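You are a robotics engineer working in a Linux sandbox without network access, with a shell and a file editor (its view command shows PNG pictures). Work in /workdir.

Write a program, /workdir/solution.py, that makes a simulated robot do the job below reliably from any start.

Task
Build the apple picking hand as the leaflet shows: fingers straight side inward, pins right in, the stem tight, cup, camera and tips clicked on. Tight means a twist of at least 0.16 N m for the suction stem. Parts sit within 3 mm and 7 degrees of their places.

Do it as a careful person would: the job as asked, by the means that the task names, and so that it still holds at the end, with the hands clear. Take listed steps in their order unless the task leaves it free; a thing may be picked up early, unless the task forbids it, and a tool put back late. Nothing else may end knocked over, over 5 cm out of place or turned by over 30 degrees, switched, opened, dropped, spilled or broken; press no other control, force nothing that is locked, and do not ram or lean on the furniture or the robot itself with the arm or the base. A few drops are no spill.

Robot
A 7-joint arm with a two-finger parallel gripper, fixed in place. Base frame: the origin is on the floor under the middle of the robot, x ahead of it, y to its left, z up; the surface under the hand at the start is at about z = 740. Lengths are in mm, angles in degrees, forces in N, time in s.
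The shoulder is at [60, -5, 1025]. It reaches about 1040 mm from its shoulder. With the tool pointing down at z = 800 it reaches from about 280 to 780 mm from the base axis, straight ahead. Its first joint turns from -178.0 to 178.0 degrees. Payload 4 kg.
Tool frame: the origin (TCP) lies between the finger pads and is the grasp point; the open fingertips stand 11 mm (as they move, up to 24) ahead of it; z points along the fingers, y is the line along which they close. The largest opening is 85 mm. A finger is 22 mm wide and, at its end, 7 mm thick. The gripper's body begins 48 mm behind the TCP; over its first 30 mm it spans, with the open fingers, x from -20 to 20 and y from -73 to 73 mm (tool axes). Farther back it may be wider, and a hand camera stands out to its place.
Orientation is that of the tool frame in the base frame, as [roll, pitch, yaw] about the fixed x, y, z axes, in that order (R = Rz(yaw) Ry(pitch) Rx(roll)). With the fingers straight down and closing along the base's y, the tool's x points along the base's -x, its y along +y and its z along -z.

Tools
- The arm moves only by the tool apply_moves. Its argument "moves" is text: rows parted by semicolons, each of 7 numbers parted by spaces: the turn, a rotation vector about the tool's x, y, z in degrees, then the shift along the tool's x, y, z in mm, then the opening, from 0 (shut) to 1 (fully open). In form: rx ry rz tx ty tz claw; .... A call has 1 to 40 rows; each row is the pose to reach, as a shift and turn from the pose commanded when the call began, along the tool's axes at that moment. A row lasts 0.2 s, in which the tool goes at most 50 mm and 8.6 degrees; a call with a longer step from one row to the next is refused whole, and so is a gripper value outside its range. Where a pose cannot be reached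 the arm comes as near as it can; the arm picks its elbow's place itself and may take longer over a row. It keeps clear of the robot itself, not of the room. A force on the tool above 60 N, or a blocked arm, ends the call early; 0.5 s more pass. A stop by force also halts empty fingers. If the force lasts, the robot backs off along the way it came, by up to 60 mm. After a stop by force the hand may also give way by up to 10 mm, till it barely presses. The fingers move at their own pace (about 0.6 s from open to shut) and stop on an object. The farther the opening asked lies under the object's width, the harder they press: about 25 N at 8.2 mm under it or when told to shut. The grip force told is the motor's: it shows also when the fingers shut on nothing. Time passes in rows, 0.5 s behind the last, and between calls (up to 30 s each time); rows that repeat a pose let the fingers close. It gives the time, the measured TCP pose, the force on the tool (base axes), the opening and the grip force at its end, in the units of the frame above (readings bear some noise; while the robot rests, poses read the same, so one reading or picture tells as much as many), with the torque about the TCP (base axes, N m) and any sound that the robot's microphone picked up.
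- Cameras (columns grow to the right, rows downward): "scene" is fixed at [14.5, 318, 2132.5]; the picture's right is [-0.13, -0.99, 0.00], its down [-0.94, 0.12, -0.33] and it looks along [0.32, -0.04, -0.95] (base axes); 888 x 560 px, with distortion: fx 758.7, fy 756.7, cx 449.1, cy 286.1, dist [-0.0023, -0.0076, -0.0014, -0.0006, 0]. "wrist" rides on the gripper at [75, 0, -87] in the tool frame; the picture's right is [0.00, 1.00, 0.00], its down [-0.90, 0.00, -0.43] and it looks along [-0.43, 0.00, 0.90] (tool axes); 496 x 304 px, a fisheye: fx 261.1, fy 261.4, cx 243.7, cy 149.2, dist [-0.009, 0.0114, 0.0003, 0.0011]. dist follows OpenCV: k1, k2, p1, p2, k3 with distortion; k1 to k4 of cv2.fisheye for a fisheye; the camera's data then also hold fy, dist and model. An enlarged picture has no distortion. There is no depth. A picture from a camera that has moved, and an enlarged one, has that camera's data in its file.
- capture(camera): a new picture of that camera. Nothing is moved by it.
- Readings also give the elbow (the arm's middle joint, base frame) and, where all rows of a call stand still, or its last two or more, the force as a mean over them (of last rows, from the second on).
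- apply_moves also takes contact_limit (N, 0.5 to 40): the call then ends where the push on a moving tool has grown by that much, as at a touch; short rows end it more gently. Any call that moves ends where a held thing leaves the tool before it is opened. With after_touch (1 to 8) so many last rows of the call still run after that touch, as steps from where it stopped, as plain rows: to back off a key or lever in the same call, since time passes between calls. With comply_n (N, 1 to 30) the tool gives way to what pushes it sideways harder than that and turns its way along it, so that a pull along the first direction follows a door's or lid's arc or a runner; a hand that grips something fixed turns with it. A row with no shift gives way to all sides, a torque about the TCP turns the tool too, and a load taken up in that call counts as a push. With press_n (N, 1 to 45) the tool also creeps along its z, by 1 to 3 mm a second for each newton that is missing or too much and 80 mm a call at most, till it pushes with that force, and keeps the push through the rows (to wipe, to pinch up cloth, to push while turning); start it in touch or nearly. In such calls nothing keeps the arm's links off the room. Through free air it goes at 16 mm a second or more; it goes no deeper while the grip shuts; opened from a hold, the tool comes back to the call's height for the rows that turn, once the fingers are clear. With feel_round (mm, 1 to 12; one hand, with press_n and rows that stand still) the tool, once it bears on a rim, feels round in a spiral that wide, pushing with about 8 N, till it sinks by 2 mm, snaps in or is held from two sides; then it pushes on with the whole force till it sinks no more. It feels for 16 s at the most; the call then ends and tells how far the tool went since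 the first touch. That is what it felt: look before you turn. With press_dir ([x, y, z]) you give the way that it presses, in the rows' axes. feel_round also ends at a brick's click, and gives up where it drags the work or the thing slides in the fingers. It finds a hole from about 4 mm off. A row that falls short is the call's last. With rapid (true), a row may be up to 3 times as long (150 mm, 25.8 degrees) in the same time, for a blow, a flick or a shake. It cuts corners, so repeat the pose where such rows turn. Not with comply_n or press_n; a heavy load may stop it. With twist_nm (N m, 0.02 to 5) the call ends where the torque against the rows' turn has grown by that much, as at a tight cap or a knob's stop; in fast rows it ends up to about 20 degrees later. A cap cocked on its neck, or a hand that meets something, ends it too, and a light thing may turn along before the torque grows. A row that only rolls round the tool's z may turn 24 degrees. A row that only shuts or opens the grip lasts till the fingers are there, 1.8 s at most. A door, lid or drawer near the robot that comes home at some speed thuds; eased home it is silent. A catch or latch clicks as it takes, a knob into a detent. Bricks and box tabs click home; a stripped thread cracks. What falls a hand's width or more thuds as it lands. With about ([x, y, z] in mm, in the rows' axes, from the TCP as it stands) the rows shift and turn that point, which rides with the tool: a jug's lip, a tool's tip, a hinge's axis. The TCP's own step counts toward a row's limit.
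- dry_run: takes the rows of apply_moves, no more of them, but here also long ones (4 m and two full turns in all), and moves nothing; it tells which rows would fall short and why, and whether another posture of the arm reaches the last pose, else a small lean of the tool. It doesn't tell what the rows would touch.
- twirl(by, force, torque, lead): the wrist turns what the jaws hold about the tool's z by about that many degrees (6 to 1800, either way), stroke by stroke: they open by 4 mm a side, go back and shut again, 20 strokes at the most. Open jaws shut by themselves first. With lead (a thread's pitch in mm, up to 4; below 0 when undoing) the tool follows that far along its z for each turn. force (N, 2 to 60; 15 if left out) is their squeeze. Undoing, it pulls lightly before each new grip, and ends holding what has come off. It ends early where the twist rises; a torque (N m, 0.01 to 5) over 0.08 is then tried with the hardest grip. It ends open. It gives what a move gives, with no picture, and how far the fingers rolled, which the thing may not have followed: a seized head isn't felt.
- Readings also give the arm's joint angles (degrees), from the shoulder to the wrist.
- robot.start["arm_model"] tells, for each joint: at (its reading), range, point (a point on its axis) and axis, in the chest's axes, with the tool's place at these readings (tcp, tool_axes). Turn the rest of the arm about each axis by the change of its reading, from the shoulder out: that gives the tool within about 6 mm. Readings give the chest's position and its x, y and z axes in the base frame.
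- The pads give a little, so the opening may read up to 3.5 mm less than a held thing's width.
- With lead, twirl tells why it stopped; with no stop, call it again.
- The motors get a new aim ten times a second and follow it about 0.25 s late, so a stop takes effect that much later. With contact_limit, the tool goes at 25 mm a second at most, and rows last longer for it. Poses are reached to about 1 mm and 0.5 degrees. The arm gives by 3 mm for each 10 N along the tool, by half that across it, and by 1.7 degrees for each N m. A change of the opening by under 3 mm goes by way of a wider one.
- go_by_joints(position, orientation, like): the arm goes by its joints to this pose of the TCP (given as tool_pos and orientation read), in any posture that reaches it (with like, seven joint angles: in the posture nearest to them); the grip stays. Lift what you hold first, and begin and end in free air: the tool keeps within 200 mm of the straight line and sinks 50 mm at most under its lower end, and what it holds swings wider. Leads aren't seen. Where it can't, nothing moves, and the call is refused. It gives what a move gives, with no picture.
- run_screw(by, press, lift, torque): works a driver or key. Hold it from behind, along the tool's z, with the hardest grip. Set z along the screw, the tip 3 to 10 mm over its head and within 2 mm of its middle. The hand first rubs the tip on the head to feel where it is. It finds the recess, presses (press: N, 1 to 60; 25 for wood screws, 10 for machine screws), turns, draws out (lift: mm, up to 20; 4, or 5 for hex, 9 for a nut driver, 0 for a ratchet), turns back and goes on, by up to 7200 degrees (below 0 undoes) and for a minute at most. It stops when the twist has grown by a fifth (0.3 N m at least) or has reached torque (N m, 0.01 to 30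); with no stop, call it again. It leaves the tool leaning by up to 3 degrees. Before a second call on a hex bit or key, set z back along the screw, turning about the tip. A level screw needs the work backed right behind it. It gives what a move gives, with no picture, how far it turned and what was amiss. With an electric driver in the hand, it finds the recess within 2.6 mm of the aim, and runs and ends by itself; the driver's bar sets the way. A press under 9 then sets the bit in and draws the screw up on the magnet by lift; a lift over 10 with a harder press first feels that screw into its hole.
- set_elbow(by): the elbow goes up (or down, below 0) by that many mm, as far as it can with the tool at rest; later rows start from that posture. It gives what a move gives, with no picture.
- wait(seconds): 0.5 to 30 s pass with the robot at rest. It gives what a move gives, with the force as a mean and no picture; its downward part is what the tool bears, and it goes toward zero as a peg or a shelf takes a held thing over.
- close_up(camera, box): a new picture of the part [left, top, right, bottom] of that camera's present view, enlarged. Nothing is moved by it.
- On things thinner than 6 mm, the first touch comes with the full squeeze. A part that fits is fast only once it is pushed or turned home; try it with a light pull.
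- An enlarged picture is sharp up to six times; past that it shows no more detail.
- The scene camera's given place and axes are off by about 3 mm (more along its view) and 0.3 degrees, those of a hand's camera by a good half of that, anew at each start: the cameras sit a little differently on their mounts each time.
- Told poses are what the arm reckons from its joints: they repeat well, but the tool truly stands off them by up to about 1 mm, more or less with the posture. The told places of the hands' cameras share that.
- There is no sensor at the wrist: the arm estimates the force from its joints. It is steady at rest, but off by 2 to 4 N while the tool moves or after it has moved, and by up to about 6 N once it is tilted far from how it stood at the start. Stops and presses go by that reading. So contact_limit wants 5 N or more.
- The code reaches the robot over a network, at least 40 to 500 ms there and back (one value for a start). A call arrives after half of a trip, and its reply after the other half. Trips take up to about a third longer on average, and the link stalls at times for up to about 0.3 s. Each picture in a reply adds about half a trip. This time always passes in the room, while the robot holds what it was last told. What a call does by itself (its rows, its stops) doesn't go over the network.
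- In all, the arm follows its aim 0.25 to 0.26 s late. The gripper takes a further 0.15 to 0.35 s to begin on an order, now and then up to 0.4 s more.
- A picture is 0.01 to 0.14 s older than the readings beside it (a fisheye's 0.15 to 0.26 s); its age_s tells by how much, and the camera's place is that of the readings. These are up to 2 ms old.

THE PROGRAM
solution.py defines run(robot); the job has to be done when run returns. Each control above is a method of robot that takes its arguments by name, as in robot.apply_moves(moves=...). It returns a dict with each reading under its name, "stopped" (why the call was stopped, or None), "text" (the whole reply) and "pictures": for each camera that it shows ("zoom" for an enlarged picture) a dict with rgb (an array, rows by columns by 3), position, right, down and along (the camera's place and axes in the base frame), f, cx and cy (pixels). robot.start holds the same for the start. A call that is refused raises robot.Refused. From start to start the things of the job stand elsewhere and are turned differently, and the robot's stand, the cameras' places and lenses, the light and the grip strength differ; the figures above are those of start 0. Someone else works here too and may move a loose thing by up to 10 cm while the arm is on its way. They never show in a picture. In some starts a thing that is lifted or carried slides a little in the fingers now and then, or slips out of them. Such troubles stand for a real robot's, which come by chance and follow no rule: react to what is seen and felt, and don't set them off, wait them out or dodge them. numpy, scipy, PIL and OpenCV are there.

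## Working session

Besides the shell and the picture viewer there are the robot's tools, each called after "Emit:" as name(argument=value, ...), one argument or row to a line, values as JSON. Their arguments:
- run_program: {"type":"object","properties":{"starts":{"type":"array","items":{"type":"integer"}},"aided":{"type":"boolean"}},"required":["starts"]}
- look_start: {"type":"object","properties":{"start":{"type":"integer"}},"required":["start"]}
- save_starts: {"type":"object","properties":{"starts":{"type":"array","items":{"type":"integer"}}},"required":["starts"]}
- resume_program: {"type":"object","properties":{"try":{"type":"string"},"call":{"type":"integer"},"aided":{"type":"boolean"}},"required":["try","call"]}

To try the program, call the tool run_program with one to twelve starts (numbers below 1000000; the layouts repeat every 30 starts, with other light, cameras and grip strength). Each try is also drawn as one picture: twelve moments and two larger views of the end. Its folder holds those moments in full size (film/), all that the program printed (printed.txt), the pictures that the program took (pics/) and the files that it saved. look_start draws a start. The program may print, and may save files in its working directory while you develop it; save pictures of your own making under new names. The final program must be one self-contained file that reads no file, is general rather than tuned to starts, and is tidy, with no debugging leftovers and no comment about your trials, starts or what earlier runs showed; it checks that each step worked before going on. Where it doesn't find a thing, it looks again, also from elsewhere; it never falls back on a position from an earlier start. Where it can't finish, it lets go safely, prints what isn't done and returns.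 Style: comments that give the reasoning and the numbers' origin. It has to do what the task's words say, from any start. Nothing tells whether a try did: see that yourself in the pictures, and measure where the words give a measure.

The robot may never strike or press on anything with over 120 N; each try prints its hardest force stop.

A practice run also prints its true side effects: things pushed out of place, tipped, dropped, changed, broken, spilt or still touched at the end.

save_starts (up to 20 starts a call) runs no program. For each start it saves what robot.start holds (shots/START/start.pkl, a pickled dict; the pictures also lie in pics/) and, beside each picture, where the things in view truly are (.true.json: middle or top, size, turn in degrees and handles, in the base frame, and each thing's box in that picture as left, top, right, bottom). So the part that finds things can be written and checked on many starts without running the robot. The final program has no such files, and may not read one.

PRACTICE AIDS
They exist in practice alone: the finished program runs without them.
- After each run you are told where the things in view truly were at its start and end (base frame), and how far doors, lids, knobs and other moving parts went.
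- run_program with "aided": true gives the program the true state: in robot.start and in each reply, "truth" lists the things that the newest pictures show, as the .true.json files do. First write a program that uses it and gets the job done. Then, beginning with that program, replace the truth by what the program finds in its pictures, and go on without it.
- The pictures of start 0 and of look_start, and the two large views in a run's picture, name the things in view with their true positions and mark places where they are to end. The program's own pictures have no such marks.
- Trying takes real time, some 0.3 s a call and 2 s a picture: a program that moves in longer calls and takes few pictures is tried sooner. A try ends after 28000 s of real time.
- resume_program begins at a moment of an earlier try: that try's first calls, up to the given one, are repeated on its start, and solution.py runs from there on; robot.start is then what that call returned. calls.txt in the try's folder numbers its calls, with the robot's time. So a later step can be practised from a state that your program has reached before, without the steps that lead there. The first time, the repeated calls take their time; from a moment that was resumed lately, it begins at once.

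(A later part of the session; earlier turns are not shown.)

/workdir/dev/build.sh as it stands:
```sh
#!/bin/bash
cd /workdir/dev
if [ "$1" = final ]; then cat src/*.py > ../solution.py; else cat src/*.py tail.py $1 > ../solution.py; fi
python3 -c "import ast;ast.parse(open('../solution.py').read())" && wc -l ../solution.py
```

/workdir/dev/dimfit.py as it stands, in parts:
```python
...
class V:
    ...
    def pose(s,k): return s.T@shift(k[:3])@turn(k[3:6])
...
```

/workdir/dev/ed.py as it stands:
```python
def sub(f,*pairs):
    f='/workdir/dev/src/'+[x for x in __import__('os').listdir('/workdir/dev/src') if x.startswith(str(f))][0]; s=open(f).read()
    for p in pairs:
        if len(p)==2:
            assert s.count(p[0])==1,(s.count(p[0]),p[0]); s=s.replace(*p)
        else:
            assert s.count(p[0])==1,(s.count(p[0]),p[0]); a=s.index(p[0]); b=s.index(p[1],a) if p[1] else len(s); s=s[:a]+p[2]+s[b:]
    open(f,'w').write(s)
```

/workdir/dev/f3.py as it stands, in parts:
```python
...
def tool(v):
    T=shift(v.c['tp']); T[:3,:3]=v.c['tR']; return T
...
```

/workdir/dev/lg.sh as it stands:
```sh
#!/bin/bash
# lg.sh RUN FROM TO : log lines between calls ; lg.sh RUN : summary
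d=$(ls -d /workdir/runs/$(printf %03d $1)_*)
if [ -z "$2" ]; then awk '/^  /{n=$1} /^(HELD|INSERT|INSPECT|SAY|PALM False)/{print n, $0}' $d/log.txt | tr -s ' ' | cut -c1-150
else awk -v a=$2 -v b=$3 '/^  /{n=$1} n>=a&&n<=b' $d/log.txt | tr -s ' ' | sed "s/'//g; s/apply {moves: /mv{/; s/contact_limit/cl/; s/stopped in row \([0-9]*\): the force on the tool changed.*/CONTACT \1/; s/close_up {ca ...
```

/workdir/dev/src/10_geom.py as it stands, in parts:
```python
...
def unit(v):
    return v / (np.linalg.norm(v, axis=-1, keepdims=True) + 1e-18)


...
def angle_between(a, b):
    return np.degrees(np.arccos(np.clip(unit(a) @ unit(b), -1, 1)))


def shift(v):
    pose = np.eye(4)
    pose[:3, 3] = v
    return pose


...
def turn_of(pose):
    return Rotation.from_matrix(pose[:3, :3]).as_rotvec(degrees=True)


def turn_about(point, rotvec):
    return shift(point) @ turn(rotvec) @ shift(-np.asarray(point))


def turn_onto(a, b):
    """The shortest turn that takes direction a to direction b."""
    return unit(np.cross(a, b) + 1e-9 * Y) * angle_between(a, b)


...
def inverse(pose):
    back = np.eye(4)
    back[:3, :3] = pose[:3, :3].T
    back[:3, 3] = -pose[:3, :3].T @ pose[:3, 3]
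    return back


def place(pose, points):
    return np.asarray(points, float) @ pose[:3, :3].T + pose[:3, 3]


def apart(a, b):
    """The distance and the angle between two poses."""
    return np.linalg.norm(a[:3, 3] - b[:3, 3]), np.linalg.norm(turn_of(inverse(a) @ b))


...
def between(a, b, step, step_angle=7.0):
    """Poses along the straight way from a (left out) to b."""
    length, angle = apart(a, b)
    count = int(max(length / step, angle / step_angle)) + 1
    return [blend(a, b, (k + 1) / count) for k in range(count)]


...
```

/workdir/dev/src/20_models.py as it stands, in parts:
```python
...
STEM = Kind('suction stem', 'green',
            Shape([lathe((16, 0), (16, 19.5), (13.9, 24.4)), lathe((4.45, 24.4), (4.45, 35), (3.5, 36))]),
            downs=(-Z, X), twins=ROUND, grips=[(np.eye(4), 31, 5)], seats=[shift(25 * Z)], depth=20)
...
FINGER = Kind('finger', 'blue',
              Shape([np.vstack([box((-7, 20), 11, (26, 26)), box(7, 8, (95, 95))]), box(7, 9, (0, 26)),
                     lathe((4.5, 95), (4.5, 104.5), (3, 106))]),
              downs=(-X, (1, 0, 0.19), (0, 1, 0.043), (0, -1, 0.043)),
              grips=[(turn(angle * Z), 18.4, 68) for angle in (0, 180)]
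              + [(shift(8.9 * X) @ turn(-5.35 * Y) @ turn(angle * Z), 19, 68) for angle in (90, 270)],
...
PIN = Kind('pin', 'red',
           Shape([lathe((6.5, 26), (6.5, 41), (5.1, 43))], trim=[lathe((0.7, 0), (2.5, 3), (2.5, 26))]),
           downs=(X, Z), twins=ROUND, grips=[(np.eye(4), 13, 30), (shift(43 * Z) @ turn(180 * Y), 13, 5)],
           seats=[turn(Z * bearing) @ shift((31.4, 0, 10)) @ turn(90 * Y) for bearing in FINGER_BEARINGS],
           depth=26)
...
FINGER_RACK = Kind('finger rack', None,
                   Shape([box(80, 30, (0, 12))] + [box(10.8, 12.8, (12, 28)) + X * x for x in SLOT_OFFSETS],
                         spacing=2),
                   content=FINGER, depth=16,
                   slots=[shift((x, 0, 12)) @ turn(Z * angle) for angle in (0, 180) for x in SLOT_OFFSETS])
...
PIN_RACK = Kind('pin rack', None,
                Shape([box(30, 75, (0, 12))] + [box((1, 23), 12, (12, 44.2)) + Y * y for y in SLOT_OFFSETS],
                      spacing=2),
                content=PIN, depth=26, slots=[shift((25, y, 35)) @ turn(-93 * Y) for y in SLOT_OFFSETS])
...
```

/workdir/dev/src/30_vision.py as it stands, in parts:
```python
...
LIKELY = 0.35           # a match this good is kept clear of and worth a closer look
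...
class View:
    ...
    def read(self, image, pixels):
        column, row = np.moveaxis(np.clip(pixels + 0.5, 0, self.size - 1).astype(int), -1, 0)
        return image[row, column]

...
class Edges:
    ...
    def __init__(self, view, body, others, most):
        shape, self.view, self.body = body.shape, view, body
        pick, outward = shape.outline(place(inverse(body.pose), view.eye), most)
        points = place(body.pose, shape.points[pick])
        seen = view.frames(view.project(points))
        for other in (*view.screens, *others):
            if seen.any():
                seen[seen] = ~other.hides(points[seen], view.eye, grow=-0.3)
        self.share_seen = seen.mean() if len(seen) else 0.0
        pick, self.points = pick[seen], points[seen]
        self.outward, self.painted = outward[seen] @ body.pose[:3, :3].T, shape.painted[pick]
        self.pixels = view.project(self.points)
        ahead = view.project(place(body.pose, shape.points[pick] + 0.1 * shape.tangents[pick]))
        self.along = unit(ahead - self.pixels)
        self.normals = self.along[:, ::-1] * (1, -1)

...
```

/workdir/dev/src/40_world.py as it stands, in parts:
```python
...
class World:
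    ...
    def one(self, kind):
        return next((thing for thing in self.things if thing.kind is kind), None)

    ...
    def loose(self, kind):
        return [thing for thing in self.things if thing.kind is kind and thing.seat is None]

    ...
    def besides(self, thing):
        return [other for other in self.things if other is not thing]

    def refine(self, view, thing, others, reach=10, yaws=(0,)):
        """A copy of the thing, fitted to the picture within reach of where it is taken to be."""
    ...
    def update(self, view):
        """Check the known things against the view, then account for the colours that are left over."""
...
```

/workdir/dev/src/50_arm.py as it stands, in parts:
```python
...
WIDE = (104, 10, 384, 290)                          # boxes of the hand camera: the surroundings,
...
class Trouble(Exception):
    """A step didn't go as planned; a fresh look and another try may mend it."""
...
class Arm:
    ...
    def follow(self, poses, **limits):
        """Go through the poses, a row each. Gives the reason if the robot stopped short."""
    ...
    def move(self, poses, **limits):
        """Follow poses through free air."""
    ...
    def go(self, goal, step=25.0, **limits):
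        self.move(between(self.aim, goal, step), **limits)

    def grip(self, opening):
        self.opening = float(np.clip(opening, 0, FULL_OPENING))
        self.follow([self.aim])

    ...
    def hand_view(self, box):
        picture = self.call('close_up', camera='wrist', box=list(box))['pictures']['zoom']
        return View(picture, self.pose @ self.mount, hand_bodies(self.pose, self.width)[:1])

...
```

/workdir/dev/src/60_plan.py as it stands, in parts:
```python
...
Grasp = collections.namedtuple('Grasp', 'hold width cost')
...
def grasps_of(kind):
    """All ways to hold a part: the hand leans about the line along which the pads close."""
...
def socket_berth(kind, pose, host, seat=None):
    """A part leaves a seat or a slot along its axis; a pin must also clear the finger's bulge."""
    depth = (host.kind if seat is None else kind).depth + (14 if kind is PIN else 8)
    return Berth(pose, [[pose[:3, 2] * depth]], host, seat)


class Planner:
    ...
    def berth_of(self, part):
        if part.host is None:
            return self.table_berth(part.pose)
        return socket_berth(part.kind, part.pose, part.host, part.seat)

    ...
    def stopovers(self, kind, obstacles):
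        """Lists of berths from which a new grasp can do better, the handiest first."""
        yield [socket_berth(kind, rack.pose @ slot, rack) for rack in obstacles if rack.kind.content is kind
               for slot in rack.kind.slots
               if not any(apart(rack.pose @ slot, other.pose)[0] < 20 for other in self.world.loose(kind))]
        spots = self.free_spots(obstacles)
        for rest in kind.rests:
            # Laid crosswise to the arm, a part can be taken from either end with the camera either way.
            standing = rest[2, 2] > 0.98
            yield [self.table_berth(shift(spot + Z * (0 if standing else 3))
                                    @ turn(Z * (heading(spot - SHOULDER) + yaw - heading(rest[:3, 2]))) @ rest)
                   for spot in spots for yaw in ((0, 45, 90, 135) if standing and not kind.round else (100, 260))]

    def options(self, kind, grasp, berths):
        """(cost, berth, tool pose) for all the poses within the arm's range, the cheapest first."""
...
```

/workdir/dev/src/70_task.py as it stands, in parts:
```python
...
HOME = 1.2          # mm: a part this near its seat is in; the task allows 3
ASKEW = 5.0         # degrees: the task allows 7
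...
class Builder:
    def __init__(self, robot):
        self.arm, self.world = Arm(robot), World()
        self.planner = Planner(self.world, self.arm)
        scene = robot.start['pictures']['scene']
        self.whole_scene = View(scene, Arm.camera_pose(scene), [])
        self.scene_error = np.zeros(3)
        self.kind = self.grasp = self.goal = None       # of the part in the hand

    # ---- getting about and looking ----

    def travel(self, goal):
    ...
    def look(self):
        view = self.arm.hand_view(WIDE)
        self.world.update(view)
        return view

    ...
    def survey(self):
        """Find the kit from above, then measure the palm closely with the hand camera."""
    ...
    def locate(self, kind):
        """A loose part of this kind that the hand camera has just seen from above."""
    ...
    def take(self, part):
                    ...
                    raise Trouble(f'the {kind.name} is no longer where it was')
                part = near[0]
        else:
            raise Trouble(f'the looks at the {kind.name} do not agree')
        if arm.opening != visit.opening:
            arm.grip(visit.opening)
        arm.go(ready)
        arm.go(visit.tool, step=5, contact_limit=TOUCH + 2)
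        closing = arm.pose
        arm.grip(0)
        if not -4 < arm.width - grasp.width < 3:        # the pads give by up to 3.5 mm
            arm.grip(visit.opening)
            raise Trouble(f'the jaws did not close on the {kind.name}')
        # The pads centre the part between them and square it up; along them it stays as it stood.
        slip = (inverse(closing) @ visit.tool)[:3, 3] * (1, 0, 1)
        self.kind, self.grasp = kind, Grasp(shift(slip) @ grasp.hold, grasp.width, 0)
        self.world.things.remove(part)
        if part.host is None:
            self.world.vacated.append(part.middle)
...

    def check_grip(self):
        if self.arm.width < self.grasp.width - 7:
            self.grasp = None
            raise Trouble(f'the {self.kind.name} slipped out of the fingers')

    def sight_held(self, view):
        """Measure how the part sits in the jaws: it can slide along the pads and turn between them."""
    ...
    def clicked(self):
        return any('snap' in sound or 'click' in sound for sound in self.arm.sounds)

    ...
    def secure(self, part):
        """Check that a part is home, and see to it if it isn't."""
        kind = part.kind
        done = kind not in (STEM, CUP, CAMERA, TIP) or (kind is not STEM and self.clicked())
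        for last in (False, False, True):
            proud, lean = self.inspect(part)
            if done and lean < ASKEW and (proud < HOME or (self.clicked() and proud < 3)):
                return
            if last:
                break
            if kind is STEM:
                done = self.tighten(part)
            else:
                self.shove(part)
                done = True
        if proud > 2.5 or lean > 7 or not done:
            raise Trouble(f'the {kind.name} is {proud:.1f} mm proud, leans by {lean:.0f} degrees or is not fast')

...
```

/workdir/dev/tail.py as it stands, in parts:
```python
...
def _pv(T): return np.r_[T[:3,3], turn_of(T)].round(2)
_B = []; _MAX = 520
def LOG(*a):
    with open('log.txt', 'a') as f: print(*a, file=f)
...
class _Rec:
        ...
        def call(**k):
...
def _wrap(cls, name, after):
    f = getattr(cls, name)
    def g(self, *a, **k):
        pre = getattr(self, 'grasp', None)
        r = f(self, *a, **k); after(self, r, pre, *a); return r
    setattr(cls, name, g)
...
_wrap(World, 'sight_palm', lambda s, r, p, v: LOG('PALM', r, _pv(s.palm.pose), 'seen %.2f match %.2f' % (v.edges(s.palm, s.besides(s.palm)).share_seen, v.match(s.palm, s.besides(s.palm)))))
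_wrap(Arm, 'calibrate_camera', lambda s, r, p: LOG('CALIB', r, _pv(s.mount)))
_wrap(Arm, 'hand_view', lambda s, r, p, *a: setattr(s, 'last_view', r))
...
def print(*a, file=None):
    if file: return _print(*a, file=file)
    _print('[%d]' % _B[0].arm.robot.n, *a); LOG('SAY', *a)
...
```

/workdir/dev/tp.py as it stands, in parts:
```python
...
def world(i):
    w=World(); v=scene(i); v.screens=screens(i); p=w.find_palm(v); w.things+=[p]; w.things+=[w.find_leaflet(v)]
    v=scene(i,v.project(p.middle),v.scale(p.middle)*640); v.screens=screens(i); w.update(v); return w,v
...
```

View /workdir/pics/m.png

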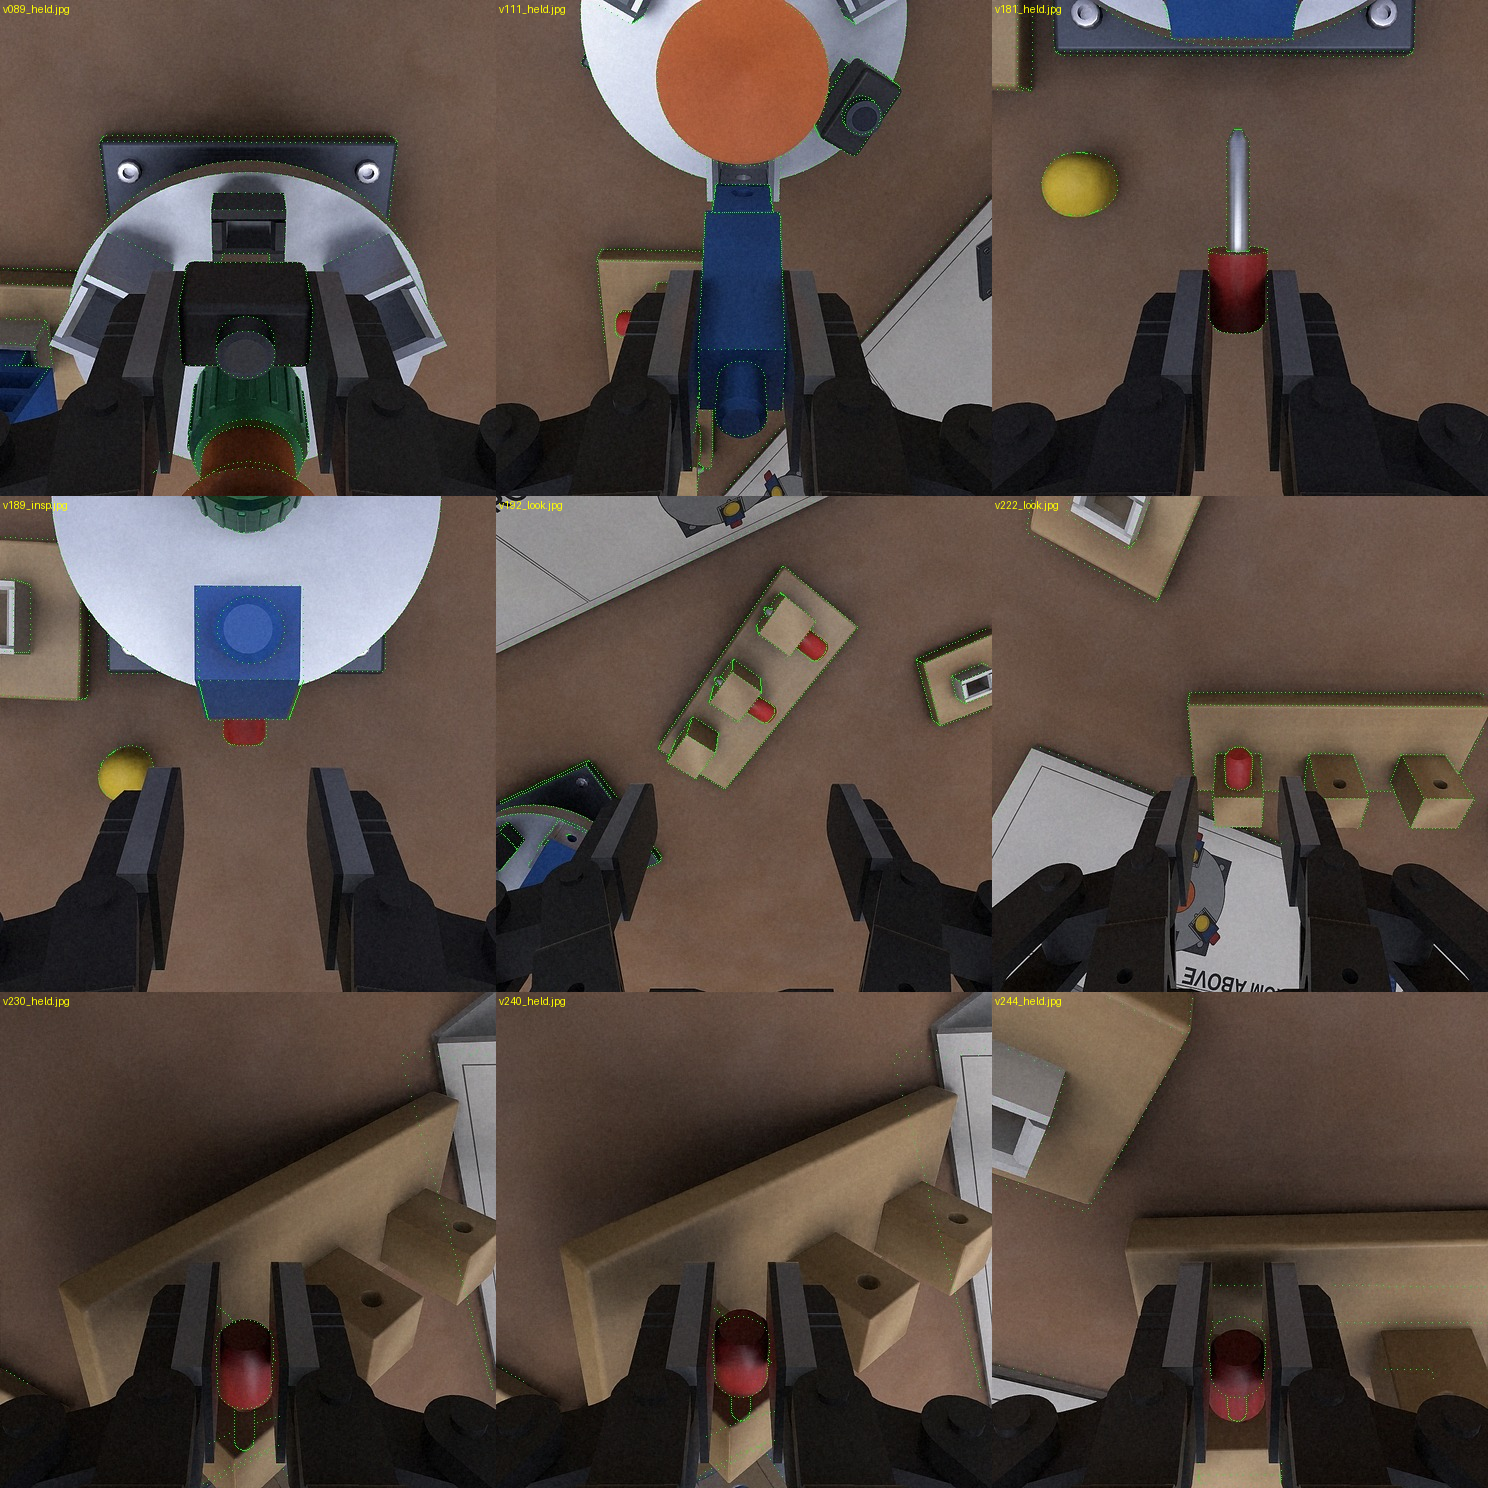

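```bash
cd /workdir/dev; python3 - <<'E'
from ed import sub
sub(30,("self.share_seen = seen.mean() if len(seen) else 0.0","self.share_seen = (seen & shape.painted[pick]).sum() / max(shape.painted[pick].sum(), 1)"))
E
cat > x_pin.py <<'E'
def _run(robot):
    b=Builder(robot); b.survey(); arm,w=b.arm,b.world
    part=b.locate(PIN)
    trials=[(dz,tipdown,wig,step) for dz,tipdown,wig,step in [(-0.5,0,0,3),(0,0,0,3),(0.7,0,0,3),(1.5,0,0,3),(-1.2,0,0,3),(-2,0,0,3),(-3,0,0,3),
        (0.7,0,3,1.5),(1.5,0,3,1.5),(-1.2,0,3,1.5),(-2,0,3,1.5),(-1,2,0,3),(-2,2,0,3),(-0.5,0,0,10)]]
    for dz,tipdown,wig,step in trials:
        for _ in range(2):
            part=min(w.loose(PIN),key=lambda p:np.linalg.norm(p.middle-part.middle))
            g=[g for g in grasps_of(PIN) if g.cost==0 and abs(turn_of(g.hold)[1]+110)<1][0]
            visit=b.planner.visit(PIN,g,b.planner.options(PIN,g,[b.planner.berth_of(part)]),w.besides(part),2)
            ready=visit.tool@shift(-50*Z)
            if apart(arm.pose,ready)[0]<7: break
            arm.grip(29); b.travel(ready); b.look()
        arm.go(ready); arm.go(visit.tool,step=10,contact_limit=9); closing=arm.pose; arm.grip(0)
        rack=part.host; r0=rack.pose.copy(); ax=part.pose[:3,2]; flat=unit(ax*(1,1,0)); c=place(part.pose,13*Z)
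        lev=turn_about(c,turn_onto(ax,flat+Z*np.radians(tipdown)))@closing
        arm.follow([lev]); f0=arm.force; e0=(arm.pose-lev)[:3,3]
        n=int(19/step); way=[turn_about(c,Z*wig*[1,0,-1,0][k%4])@shift(flat*19*(k+1)/n+Z*dz)@lev for k in range(n)]+[shift(flat*19+Z*dz)@lev]
        arm.follow([shift(Z*dz)@lev]+way); f1=arm.force; e1=(arm.pose-way[-1])[:3,3]
        v=arm.hand_view(WIDE); f=w.refine(v,rack,[],reach=22,yaws=(0,-2,2,-4,4))
        print('dz',dz,'td',tipdown,'wig',wig,'step',step,'sag %.1f'%angle_between(ax,flat),'rack',_pv(inverse(r0)@f.pose)[[0,1,5]],'%.2f'%f.score,'Fz',f0[2],f1[2],'ez %.1f %.1f'%(e0[2],e1[2]))
        arm.follow(between(arm.aim,lev,5)+[closing]); arm.grip(29); arm.go(ready); 
        v=arm.hand_view(WIDE); rack.pose=w.refine(v,rack,[],reach=22,yaws=(0,-2,2,-4,4)).pose; w.update(v)
E
./build.sh x_pin.py
```

```text
1761 ../solution.py
```

Emit:
run_program(
  starts=[0],
  aided=true,
)

```text
start 0: the program ran to its end; ended at 246 s after 154 calls; force stops 0; side effects: none; picture: runs/011_start0/film.png
truly, at the start (base frame, mm): picker finger middle [519.0, 498.0, 805.0], turned -92.0 degrees; locking pin middle [586.0, 164.0, 774.0], turned -61.0 degrees; picker finger middle [517.0, 448.0, 805.0], turned -92.0 degrees; locking pin middle [610.0, 120.0, 774.0], turned -61.0 degrees; picker finger middle [515.0, 398.0, 805.0], turned -92.0 degrees; locking pin middle [634.0, 76.0, 774.0], turned -61.0 degrees; air filter middle [492.0, -91.0, 753.0], turned -81.0 degrees; finger tip middle [455.0, 357.0, 752.0], turned 74.0 degrees; finger tip middle [349.0, 472.0, 752.0], turned 50.0 degrees; finger tip middle [444.0, 593.0, 752.0], turned 154.0 degrees; suction stem middle [476.0, 182.0, 758.0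], turned 55.0 degrees; suction cup middle [452.0, 13.0, 759.0], turned 34.0 degrees; camera module middle [615.0, -27.0, 757.0], turned 41.0 degrees; camera holder middle [550.0, -20.0, 752.0], turned -90.0 degrees; pin holder middle [606.0, 118.0, 762.0], turned -61.0 degrees
truly, at the end (base frame, mm): picker finger middle [519.0, 498.0, 805.0], turned -92.0 degrees; locking pin middle [590.0, 166.0, 773.0], turned -62.0 degrees; picker finger middle [517.0, 448.0, 805.0], turned -92.0 degrees; locking pin middle [612.0, 121.0, 774.0], turned -62.0 degrees; picker finger middle [515.0, 398.0, 805.0], turned -92.0 degrees; locking pin middle [634.0, 77.0, 773.0], turned -68.0 degrees; air filter middle [492.0, -91.0, 753.0], turned -81.0 degrees; finger tip middle [455.0, 357.0, 752.0], turned 74.0 degrees; finger tip middle [349.0, 472.0, 752.0], turned 50.0 degrees; finger tip middle [444.0, 593.0, 752.0], turned 154.0 degrees; suction stem middle [476.0, 182.0, 758.0], turned 55.0 degrees; suction cup middle [452.0, 13.0, 759.0], turned 34.0 degrees; camera module middle [615.0, -27.0, 757.0], turned 41.0 degrees; pin holder middle [608.0, 119.0, 762.0], turned -64.0 degrees; camera holder middle [550.0, -20.0, 752.0], turned -90.0 degrees; leaflet middle [794.0, 180.0, 873.0], turned -93.0 degrees
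[20] dz -0.5 td 0 wig 0 step 3 sag 3.1 rack [ 0.18  0.01 -0.33] 0.72 Fz -0.7 0.2 ez 0.1 0.4
[30] dz 0 td 0 wig 0 step 3 sag 2.9 rack [-0.67 -0.47  0.61] 0.72 Fz -1.4 -1.2 ez -0.0 -0.1
[40] dz 0.7 td 0 wig 0 step 3 sag 2.8 rack [-13.86  -0.12   4.2 ] 0.90 Fz -0.9 -1.6 ez 0.1 0.1
[50] dz 1.5 td 0 wig 0 step 3 sag 2.7 rack [-12.83  -1.4    5.93] 0.88 Fz 0.0 -1.1 ez 0.4 0.4
[60] dz -1.2 td 0 wig 0 step 3 sag 2.9 rack [-10.07  -1.45   5.29] 0.83 Fz -0.1 1.2 ez 0.0 0.2
[70] dz -2 td 0 wig 0 step 3 sag 2.8 rack [-13.89  -0.74   4.76] 0.83 Fz -0.3 3.5 ez 0.3 1.3
[80] dz -3 td 0 wig 0 step 3 sag 2.6 rack [-13.94  -0.93   4.09] 0.80 Fz -0.6 3.1 ez -0.2 2.3
[90] dz 0.7 td 0 wig 3 step 1.5 sag 2.8 rack [-6.27 -1.46  7.3 ] 0.82 Fz -0.1 -2.1 ez 0.3 -0.0
[100] dz 1.5 td 0 wig 3 step 1.5 sag 2.7 rack [-12.34  -0.46   5.5 ] 0.87 Fz 0.9 -0.1 ez 0.4 0.4
[110] dz -1.2 td 0 wig 3 step 1.5 sag 2.8 rack [-4.31 -1.75  3.86] 0.77 Fz 0.0 0.5 ez -0.4 0.4
[120] dz -2 td 0 wig 3 step 1.5 sag 2.8 rack [-12.16  -2.24   5.58] 0.82 Fz -0.8 2.5 ez 0.4 1.6
[130] dz -1 td 2 wig 0 step 3 sag 2.6 rack [-4.16  0.08  2.86] 0.83 Fz -0.3 -0.2 ez 0.1 0.3
[140] dz -2 td 2 wig 0 step 3 sag 2.6 rack [-12.57  -1.21   5.14] 0.83 Fz -0.6 2.0 ez -0.0 0.9
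[150] dz -0.5 td 0 wig 0 step 10 sag 2.6 rack [-1.4  -0.19  0.59] 0.73 Fz -1.2 -1.3 ez 0.1 0.3
[154] calls 154 sim 245.6 real 195
```

```bash
cd /workdir/dev; python3 - <<'E'
s=open('x_pin.py').read()
a=s.index("    trials="); b=s.index("        for _ in range(2):")
s=s[:a]+"""    tipdown,wig,step=0,0,3
    for op,dz in [(12.8,0.8),(12.8,-1.3),(12.5,0.8),(12.5,-1.3),(12.5,1.5),(12.2,0.8),(12.2,-1.3),(12.2,-2),(11.7,0.8),(11.7,-1.3),(11,-1.3)]:
"""+s[b:]
s=s.replace("arm.grip(0)","arm.grip(op); r=arm.call('wait',seconds=0.5); print('op',op,r['grip_width'],r['finger_force'])")
s=s.replace("v=arm.hand_view(WIDE); f=","v=arm.hand_view(WIDE); b.kind=PIN; b.grasp=g; b.sight_held(v); print('slid',_pv(inverse(g.hold)@b.grasp.hold)); b.grasp=None; f=")
s=s.replace("'td',tipdown,'wig',wig,'step',step,'sag %.1f'%angle_between(ax,flat),","")
open('x_pin2.py','w').write(s)
E
./build.sh x_pin2.py
```

```text
1760 ../solution.py
```

Emit:
run_program(
  starts=[0],
  aided=true,
)

```text
start 0: the program ran to its end; ended at 217 s after 135 calls; force stops 0; side effects: none; picture: runs/012_start0/film.png
truly, at the start (base frame, mm): picker finger middle [519.0, 498.0, 805.0], turned -92.0 degrees; locking pin middle [586.0, 164.0, 774.0], turned -61.0 degrees; picker finger middle [517.0, 448.0, 805.0], turned -92.0 degrees; locking pin middle [610.0, 120.0, 774.0], turned -61.0 degrees; picker finger middle [515.0, 398.0, 805.0], turned -92.0 degrees; locking pin middle [634.0, 76.0, 774.0], turned -61.0 degrees; air filter middle [492.0, -91.0, 753.0], turned -81.0 degrees; finger tip middle [455.0, 357.0, 752.0], turned 74.0 degrees; finger tip middle [349.0, 472.0, 752.0], turned 50.0 degrees; finger tip middle [444.0, 593.0, 752.0], turned 154.0 degrees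; suction stem middle [476.0, 182.0, 758.0], turned 55.0 degrees; suction cup middle [452.0, 13.0, 759.0], turned 34.0 degrees; camera module middle [615.0, -27.0, 757.0], turned 41.0 degrees; camera holder middle [550.0, -20.0, 752.0], turned -90.0 degrees; pin holder middle [606.0, 118.0, 762.0], turned -61.0 degrees
truly, at the end (base frame, mm): picker finger middle [519.0, 498.0, 805.0], turned -92.0 degrees; locking pin middle [588.0, 167.0, 773.0], turned -62.0 degrees; picker finger middle [517.0, 448.0, 805.0], turned -92.0 degrees; locking pin middle [612.0, 122.0, 774.0], turned -61.0 degrees; picker finger middle [515.0, 398.0, 805.0], turned -92.0 degrees; locking pin middle [633.0, 78.0, 773.0], turned -63.0 degrees; air filter middle [492.0, -91.0, 753.0], turned -81.0 degrees; finger tip middle [455.0, 357.0, 752.0], turned 74.0 degrees; finger tip middle [349.0, 472.0, 752.0], turned 50.0 degrees; finger tip middle [444.0, 593.0, 752.0], turned 154.0 degrees; suction stem middle [476.0, 182.0, 758.0], turned 55.0 degrees; suction cup middle [452.0, 13.0, 759.0], turned 34.0 degrees; camera module middle [615.0, -27.0, 757.0], turned 41.0 degrees; pin holder middle [607.0, 120.0, 762.0], turned -64.0 degrees; camera holder middle [550.0, -20.0, 752.0], turned -90.0 degrees; leaflet middle [794.0, 180.0, 873.0], turned -93.0 degrees
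[18] op 12.8 12.8 1.0
[21] slid [ 0.42 -0.04 -0.41 -0.07 -0.54  0.  ]
[21] dz 0.8 rack [ 0.47  0.01 -0.54] 0.73 Fz -1.2 0.3 ez 0.9 0.6
[29] op 12.8 12.8 0.2
[32] slid [ -0.99  -0.71 -13.67  -0.52   3.98  -0.07]
[32] dz -1.3 rack [-0.    0.59 -0.1 ] 0.80 Fz -0.3 -0.6 ez 0.2 0.7
[40] op 12.5 12.8 0.1
[43] slid [  0.63  -0.29 -15.26  -0.2    4.05  -0.05]
[43] dz 0.8 rack [-0.28 -0.06 -0.1 ] 0.75 Fz -0.3 -0.8 ez 0.2 0.2
[51] op 12.5 12.8 0.1
[54] slid [  3.81  -0.63 -17.69  -0.53  -2.51  -0.06]
[54] dz -1.3 rack [-0.24 -0.08 -0.09] 0.72 Fz -0.4 -1.0 ez 0.5 -0.1
[62] op 12.5 12.8 0.0
[65] slid [ 10.04  -0.57 -15.33  -0.5   -8.29  -0.11]
[65] dz 1.5 rack [-0.22  0.11 -0.03] 0.68 Fz -0.5 -0.2 ez 0.4 0.4
[73] op 12.2 12.8 1.8
[76] slid [ 0.81  0.06 -0.62  0.07 -1.06  0.  ]
[76] dz 0.8 rack [-0.8   0.3   0.52] 0.80 Fz 0.0 -0.9 ez 0.8 0.4
[84] op 12.2 12.8 0.3
[87] slid [ 27.55  -0.04   6.99  -0.06 -39.05  -0.05]
[87] dz -1.3 rack [-0.72  0.23 -0.04] 0.69 Fz -1.1 0.2 ez 0.9 0.2
[95] op 12.2 12.8 2.4
[98] slid [-0.15 -0.02 -0.31 -0.02  0.26  0.  ]
[98] dz -2 rack [-14.49   0.27   4.06] 0.80 Fz -0.5 1.1 ez 0.2 0.1
[106] op 11.7 12.8 2.6
[109] slid [ 0.29  0.06  0.12  0.08 -0.34 -0.  ]
[109] dz 0.8 rack [-0.67  0.54  1.32] 0.72 Fz 0.7 -0.8 ez 0.1 -0.2
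[117] op 11.7 12.8 2.0
[120] slid [-0.4  -0.05 -0.13 -0.04  0.58 -0.  ]
[120] dz -1.3 rack [-0.54 -0.37 -0.  ] 0.72 Fz -1.3 -0.2 ez -0.3 -0.4
[128] op 11 12.8 4.7
[131] slid [ 0.09 -0.06 -0.64 -0.07 -0.1   0.  ]
[131] dz -1.3 rack [-2.31 -0.08  2.13] 0.81 Fz 0.3 0.0 ez 0.5 0.7
[135] calls 135 sim 216.4 real 153
```

```bash
cd /workdir/dev
python3 - <<'E'
from ed import sub
sub(70,
("""        closing = arm.pose
        arm.grip(0)
""","""    def check_grip""","""        closing, racked = arm.pose, part.host is not None and part.host.kind is PIN_RACK
        if racked:
            self.draw_pin(part, visit)
        arm.grip(0)
        if not -4 < arm.width - grasp.width < 3:        # the pads give by up to 3.5 mm
            arm.grip(visit.opening)
            raise Trouble(f'the jaws did not close on the {kind.name}')
        # The pads centre the part between them and square it up; along them it stays as it stood.
        slip = (inverse(closing) @ visit.tool)[:3, 3] * (1, 0, 1)
        self.kind, self.grasp = kind, Grasp(shift(slip) @ grasp.hold, grasp.width, 0)
        self.world.things.remove(part)
        if part.host is None:
            self.world.vacated.append(part.middle)
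        for offset in () if racked else visit.exit:
            arm.go(shift(offset) @ closing, step=6)

    def draw_pin(self, pin, visit):
        \"\"\"Draw a pin out of its post.

        The rack is so light that any rub drags it along; it then cocks on the pin and locks.
        So the pin is levelled, which gives it 0.5 mm of play all round, and held with a mere
        2 to 3 N, which lets it yield as much again.
        \"\"\"
        arm, rack, closing = self.arm, pin.host, self.arm.pose
        way_out = -rack.pose[:3, 0] * np.linalg.norm(visit.exit[0])
        level = turn_about(place(pin.pose, PIN.depth / 2 * Z), turn_onto(pin.pose[:3, 2], way_out)) @ closing
        level = shift(Z * self.pin_lifts[0]) @ level
        arm.grip(PIN.grips[0][1] - 1.4)
        arm.move([level] + between(level, shift(way_out) @ level, 3))
        moved = self.world.refine(arm.hand_view(WIDE), rack, [], reach=36, yaws=range(-8, 9, 2))
        dragged = (moved.pose @ inverse(rack.pose) @ pin.pose - pin.pose)[:3, 3]
        if moved.score > LIKELY and (way_out - dragged) @ unit(way_out) < PIN.depth - 2:
            arm.go(level, step=5)
            arm.grip(visit.opening)
            self.pin_lifts.rotate(-1)
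            raise Trouble('the pin took its rack along')

"""),
("""        self.kind = self.grasp = self.goal = None       # of the part in the hand
""","""        self.kind = self.grasp = self.goal = None       # of the part in the hand
        self.pin_lifts = collections.deque((-0.3, -0.8, 0.2))       # mm: heights to try in a post's hole
"""),
("if done and lean < ASKEW and (proud < HOME or (self.clicked() and proud < 3)):",
 "if done and lean < ASKEW and proud < (2.5 if kind is STEM or self.clicked() else HOME):"))
sub(60,("""        yield [socket_berth(kind, rack.pose @ slot, rack) for rack in obstacles if rack.kind.content is kind
               for slot in rack.kind.slots
               if not any(apart(rack.pose @ slot, other.pose)[0] < 20 for other in self.world.loose(kind))]
""","""        rack = self.world.one(FINGER_RACK)
        if rack and kind is FINGER:
            yield [socket_berth(kind, rack.pose @ slot, rack) for slot in rack.kind.slots
                   if not any(apart(rack.pose @ slot, other.pose)[0] < 20 for other in self.world.loose(kind))]
"""))
s=open('tail.py').read()
s=s.replace("_MAX = 520","_MAX = 450")
s=s.replace("_wrap(Arm, 'calibrate_camera'","""_ref = World.refine
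def _refine(s, view, thing, others, reach=10, **k):
    r = _ref(s, view, thing, others, reach, **k)
    if reach > 30: LOG('DRAW', _pv(inverse(thing.pose) @ r.pose)[[0, 1, 5]], '%.2f' % r.score)
    return r
World.refine = _refine
_wrap(Arm, 'calibrate_camera'""")
s=s.replace("""    _run(r)
""","""    try: _run(r)
    except SystemError as e: print(e)
    except Exception: LOG(_tb.format_exc()); print('CRASH', _tb.format_exc().splitlines()[-1])
""")
open('tail.py','w').write(s)
E
sed -i 's/HELD|INSERT/HELD|DRAW|INSERT/' lg.sh; ./build.sh
```

```text
1771 ../solution.py
```

Emit:
run_program(
  starts=[30,1,2,3],
)

```text
start 30: the program ran to its end; ended at 620 s after 298 calls; force stops 0; side effects: none; picture: runs/013_start30/film.png
truly, at the start (base frame, mm): picker finger middle [519.0, 498.0, 805.0], turned -92.0 degrees; locking pin middle [586.0, 164.0, 774.0], turned -61.0 degrees; picker finger middle [517.0, 448.0, 805.0], turned -92.0 degrees; locking pin middle [610.0, 120.0, 774.0], turned -61.0 degrees; picker finger middle [515.0, 398.0, 805.0], turned -92.0 degrees; locking pin middle [634.0, 76.0, 774.0], turned -61.0 degrees; air filter middle [492.0, -91.0, 753.0], turned -81.0 degrees; finger tip middle [455.0, 357.0, 752.0], turned 74.0 degrees; finger tip middle [349.0, 472.0, 752.0], turned 50.0 degrees; finger tip middle [444.0, 593.0, 752.0], turned 154.0 degrees; suction stem middle [476.0, 182.0, 758.0], turned 55.0 degrees; suction cup middle [452.0, 13.0, 759.0], turned 34.0 degrees; camera module middle [615.0, -27.0, 757.0], turned 41.0 degrees; finger holder middle [518.0, 454.0, 754.0], turned -92.0 degrees
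truly, at the end (base frame, mm): picker finger middle [576.0, 356.0, 845.0], turned 60.0 degrees; locking pin middle [497.0, 310.0, 802.0], turned -90.0 degrees; picker finger middle [497.0, 310.0, 845.0], turned 180.0 degrees; locking pin middle [577.0, 264.0, 802.0], turned 30.0 degrees; picker finger middle [576.0, 264.0, 845.0], turned -60.0 degrees; locking pin middle [576.0, 357.0, 802.0], turned 152.0 degrees; finger tip middle [573.0, 350.0, 899.0], turned 45.0 degrees; finger tip middle [504.0, 310.0, 899.0], turned 49.0 degrees; finger tip middle [573.0, 270.0, 899.0], turned 153.0 degrees; suction stem middle [550.0, 310.0, 835.0], turned 55.0 degrees; suction cup middle [550.0, 310.0, 861.0], turned 35.0 degrees; camera module middle [595.0, 311.0, 812.0], turned 90.0 degrees; finger holder middle [518.0, 454.0, 754.0], turned -92.0 degrees; pin holder middle [605.0, 118.0, 762.0], turned -61.0 degrees; leaflet middle [794.0, 180.0, 873.0], turned -93.0 degrees; camera holder middle [550.0, -20.0, 752.0], turned -90.0 degrees
[298] The hand is built.
[298] calls 298 sim 620.1 real 615

start 1: the program ran to its end; ended at 584 s after 259 calls; force stops 0; side effects: none; picture: runs/013_start1/film.png
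truly, at the start (base frame, mm): picker finger middle [745.0, 477.0, 805.0], turned -121.0 degrees; locking pin middle [708.0, 101.0, 774.0], turned -90.0 degrees; picker finger middle [720.0, 434.0, 805.0], turned -121.0 degrees; locking pin middle [708.0, 51.0, 774.0], turned -90.0 degrees; picker finger middle [694.0, 391.0, 805.0], turned -121.0 degrees; locking pin middle [708.0, 1.0, 774.0], turned -90.0 degrees; air filter middle [588.0, -69.0, 753.0], turned 170.0 degrees; finger tip middle [561.0, 213.0, 752.0], turned 62.0 degrees; finger tip middle [436.0, 259.0, 752.0], turned 105.0 degrees; finger tip middle [588.0, 458.0, 752.0], turned -95.0 degrees; suction stem middle [479.0, 128.0, 758.0], turned -105.0 degrees; suction cup middle [558.0, 65.0, 759.0], turned -101.0 degrees; camera module middle [767.0, 106.0, 757.0], turned -29.0 degrees
truly, at the end (base frame, mm): picker finger middle [745.0, 477.0, 805.0], turned -121.0 degrees; locking pin middle [676.0, 257.0, 802.0], turned 151.0 degrees; picker finger middle [676.0, 165.0, 845.0], turned -60.0 degrees; locking pin middle [677.0, 164.0, 802.0], turned 30.0 degrees; picker finger middle [676.0, 255.0, 845.0], turned 60.0 degrees; locking pin middle [597.0, 211.0, 802.0], turned -90.0 degrees; finger tip middle [561.0, 213.0, 752.0], turned 62.0 degrees; finger tip middle [436.0, 259.0, 752.0], turned 105.0 degrees; finger tip middle [588.0, 458.0, 752.0], turned -95.0 degrees; suction stem middle [650.0, 210.0, 835.0], turned -92.0 degrees; suction cup middle [650.0, 210.0, 861.0], turned -101.0 degrees; camera module middle [695.0, 211.0, 812.0], turned -90.0 degrees; pin holder middle [703.0, 52.0, 762.0], turned -90.0 degrees; finger holder middle [723.0, 440.0, 754.0], turned -121.0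 degrees
[259] CRASH AttributeError: 'NoneType' object has no attribute 'pose'
[259] calls 259 sim 583.2 real 550

start 2: the program ran to its end; ended at 603 s after 262 calls; force stops 0; side effects: none; picture: runs/013_start2/film.png
truly, at the start (base frame, mm): picker finger middle [602.0, 525.0, 805.0], turned -91.0 degrees; locking pin middle [635.0, 120.0, 774.0], turned -95.0 degrees; picker finger middle [601.0, 475.0, 805.0], turned -91.0 degrees; locking pin middle [631.0, 70.0, 774.0], turned -95.0 degrees; picker finger middle [600.0, 425.0, 805.0], turned -91.0 degrees; locking pin middle [628.0, 20.0, 774.0], turned -95.0 degrees; air filter middle [662.0, 267.0, 753.0], turned 174.0 degrees; finger tip middle [482.0, 255.0, 752.0], turned 5.0 degrees; finger tip middle [424.0, 339.0, 752.0], turned 79.0 degrees; finger tip middle [541.0, 563.0, 752.0], turned -104.0 degrees; suction stem middle [525.0, 131.0, 758.0], turned 95.0 degrees; suction cup middle [376.0, -8.0, 759.0], turned 108.0 degrees; camera module middle [462.0, 75.0, 757.0], turned -109.0 degrees; camera holder middle [600.0, -120.0, 752.0], turned -90.0 degrees; pin holder middle [627.0, 71.0, 762.0], turned -95.0 degrees
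truly, at the end (base frame, mm): picker finger middle [602.0, 525.0, 805.0], turned -91.0 degrees; locking pin middle [635.0, 120.0, 774.0], turned -95.0 degrees; picker finger middle [601.0, 475.0, 805.0], turned -91.0 degrees; locking pin middle [631.0, 70.0, 774.0], turned -95.0 degrees; picker finger middle [600.0, 425.0, 805.0], turned -91.0 degrees; locking pin middle [628.0, 20.0, 774.0], turned -95.0 degrees; air filter middle [600.0, 210.0, 824.0], turned 174.0 degrees; finger tip middle [482.0, 255.0, 752.0], turned 5.0 degrees; finger tip middle [424.0, 339.0, 752.0], turned 79.0 degrees; finger tip middle [541.0, 563.0, 752.0], turned -104.0 degrees; suction stem middle [525.0, 131.0, 758.0], turned 95.0 degrees; suction cup middle [376.0, -8.0, 759.0], turned 108.0 degrees; camera module middle [462.0, 75.0, 757.0], turned -109.0 degrees; camera holder middle [600.0, -120.0, 752.0], turned -90.0 degrees
[30] Trying again, since the air filter is not on its seat.
[65] Trying again, since no air filter was found.
[97] Trying again, since no air filter was found.
[129] Trying again, since no air filter was found.
[163] Trying again, since no air filter was found.
[195] Trying again, since no air filter was found.
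[227] Trying again, since no air filter was found.
[261] Trying again, since no air filter was found.
[262] Stopped: a air filter could not be fitted.
[262] calls 262 sim 603.3 real 469

start 3: the program ran to its end; ended at 680 s after 306 calls; force stops 0; side effects: none; picture: runs/013_start3/film.png
truly, at the start (base frame, mm): picker finger middle [576.0, 495.0, 805.0], turned -103.0 degrees; locking pin middle [586.0, 116.0, 774.0], turned -82.0 degrees; picker finger middle [564.0, 446.0, 805.0], turned -103.0 degrees; locking pin middle [593.0, 67.0, 774.0], turned -82.0 degrees; picker finger middle [553.0, 397.0, 805.0], turned -103.0 degrees; locking pin middle [600.0, 17.0, 774.0], turned -82.0 degrees; air filter middle [517.0, 344.0, 753.0], turned -1.0 degrees; finger tip middle [401.0, 291.0, 752.0], turned 78.0 degrees; finger tip middle [359.0, 350.0, 752.0], turned 110.0 degrees; finger tip middle [406.0, 389.0, 752.0], turned -84.0 degrees; suction stem middle [457.0, 104.0, 758.0], turned -34.0 degrees; suction cup middle [450.0, 30.0, 759.0], turned -99.0 degrees; camera module middle [685.0, -5.0, 757.0], turned -116.0 degrees; camera holder middle [550.0, -120.0, 752.0], turned -90.0 degrees; pin holder middle [588.0, 66.0, 762.0], turned -82.0 degrees
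truly, at the end (base frame, mm): picker finger middle [576.0, 255.0, 845.0], turned 60.0 degrees; picker finger middle [498.0, 210.0, 845.0], turned -180.0 degrees; locking pin middle [497.0, 210.0, 802.0], turned -90.0 degrees; picker finger middle [576.0, 165.0, 845.0], turned -60.0 degrees; locking pin middle [576.0, 256.0, 802.0], turned 150.0 degrees; finger tip middle [573.0, 250.0, 899.0], turned 79.0 degrees; finger tip middle [573.0, 170.0, 899.0], turned 110.0 degrees; finger tip middle [504.0, 210.0, 899.0], turned -84.0 degrees; suction stem middle [550.0, 210.0, 835.0], turned -34.0 degrees; suction cup middle [550.0, 210.0, 861.0], turned -98.0 degrees; camera module middle [595.0, 211.0, 812.0], turned -90.0 degrees; pin holder middle [589.0, 67.0, 762.0], turned -82.0 degrees; leaflet middle [817.0, 319.0, 873.0], turned -95.0 degrees; finger holder middle [566.0, 452.0, 754.0], turned -103.0 degrees; camera holder middle [550.0, -120.0, 752.0], turned -90.0 degrees
[306] The hand is built.
[306] calls 306 sim 679.9 real 664
```

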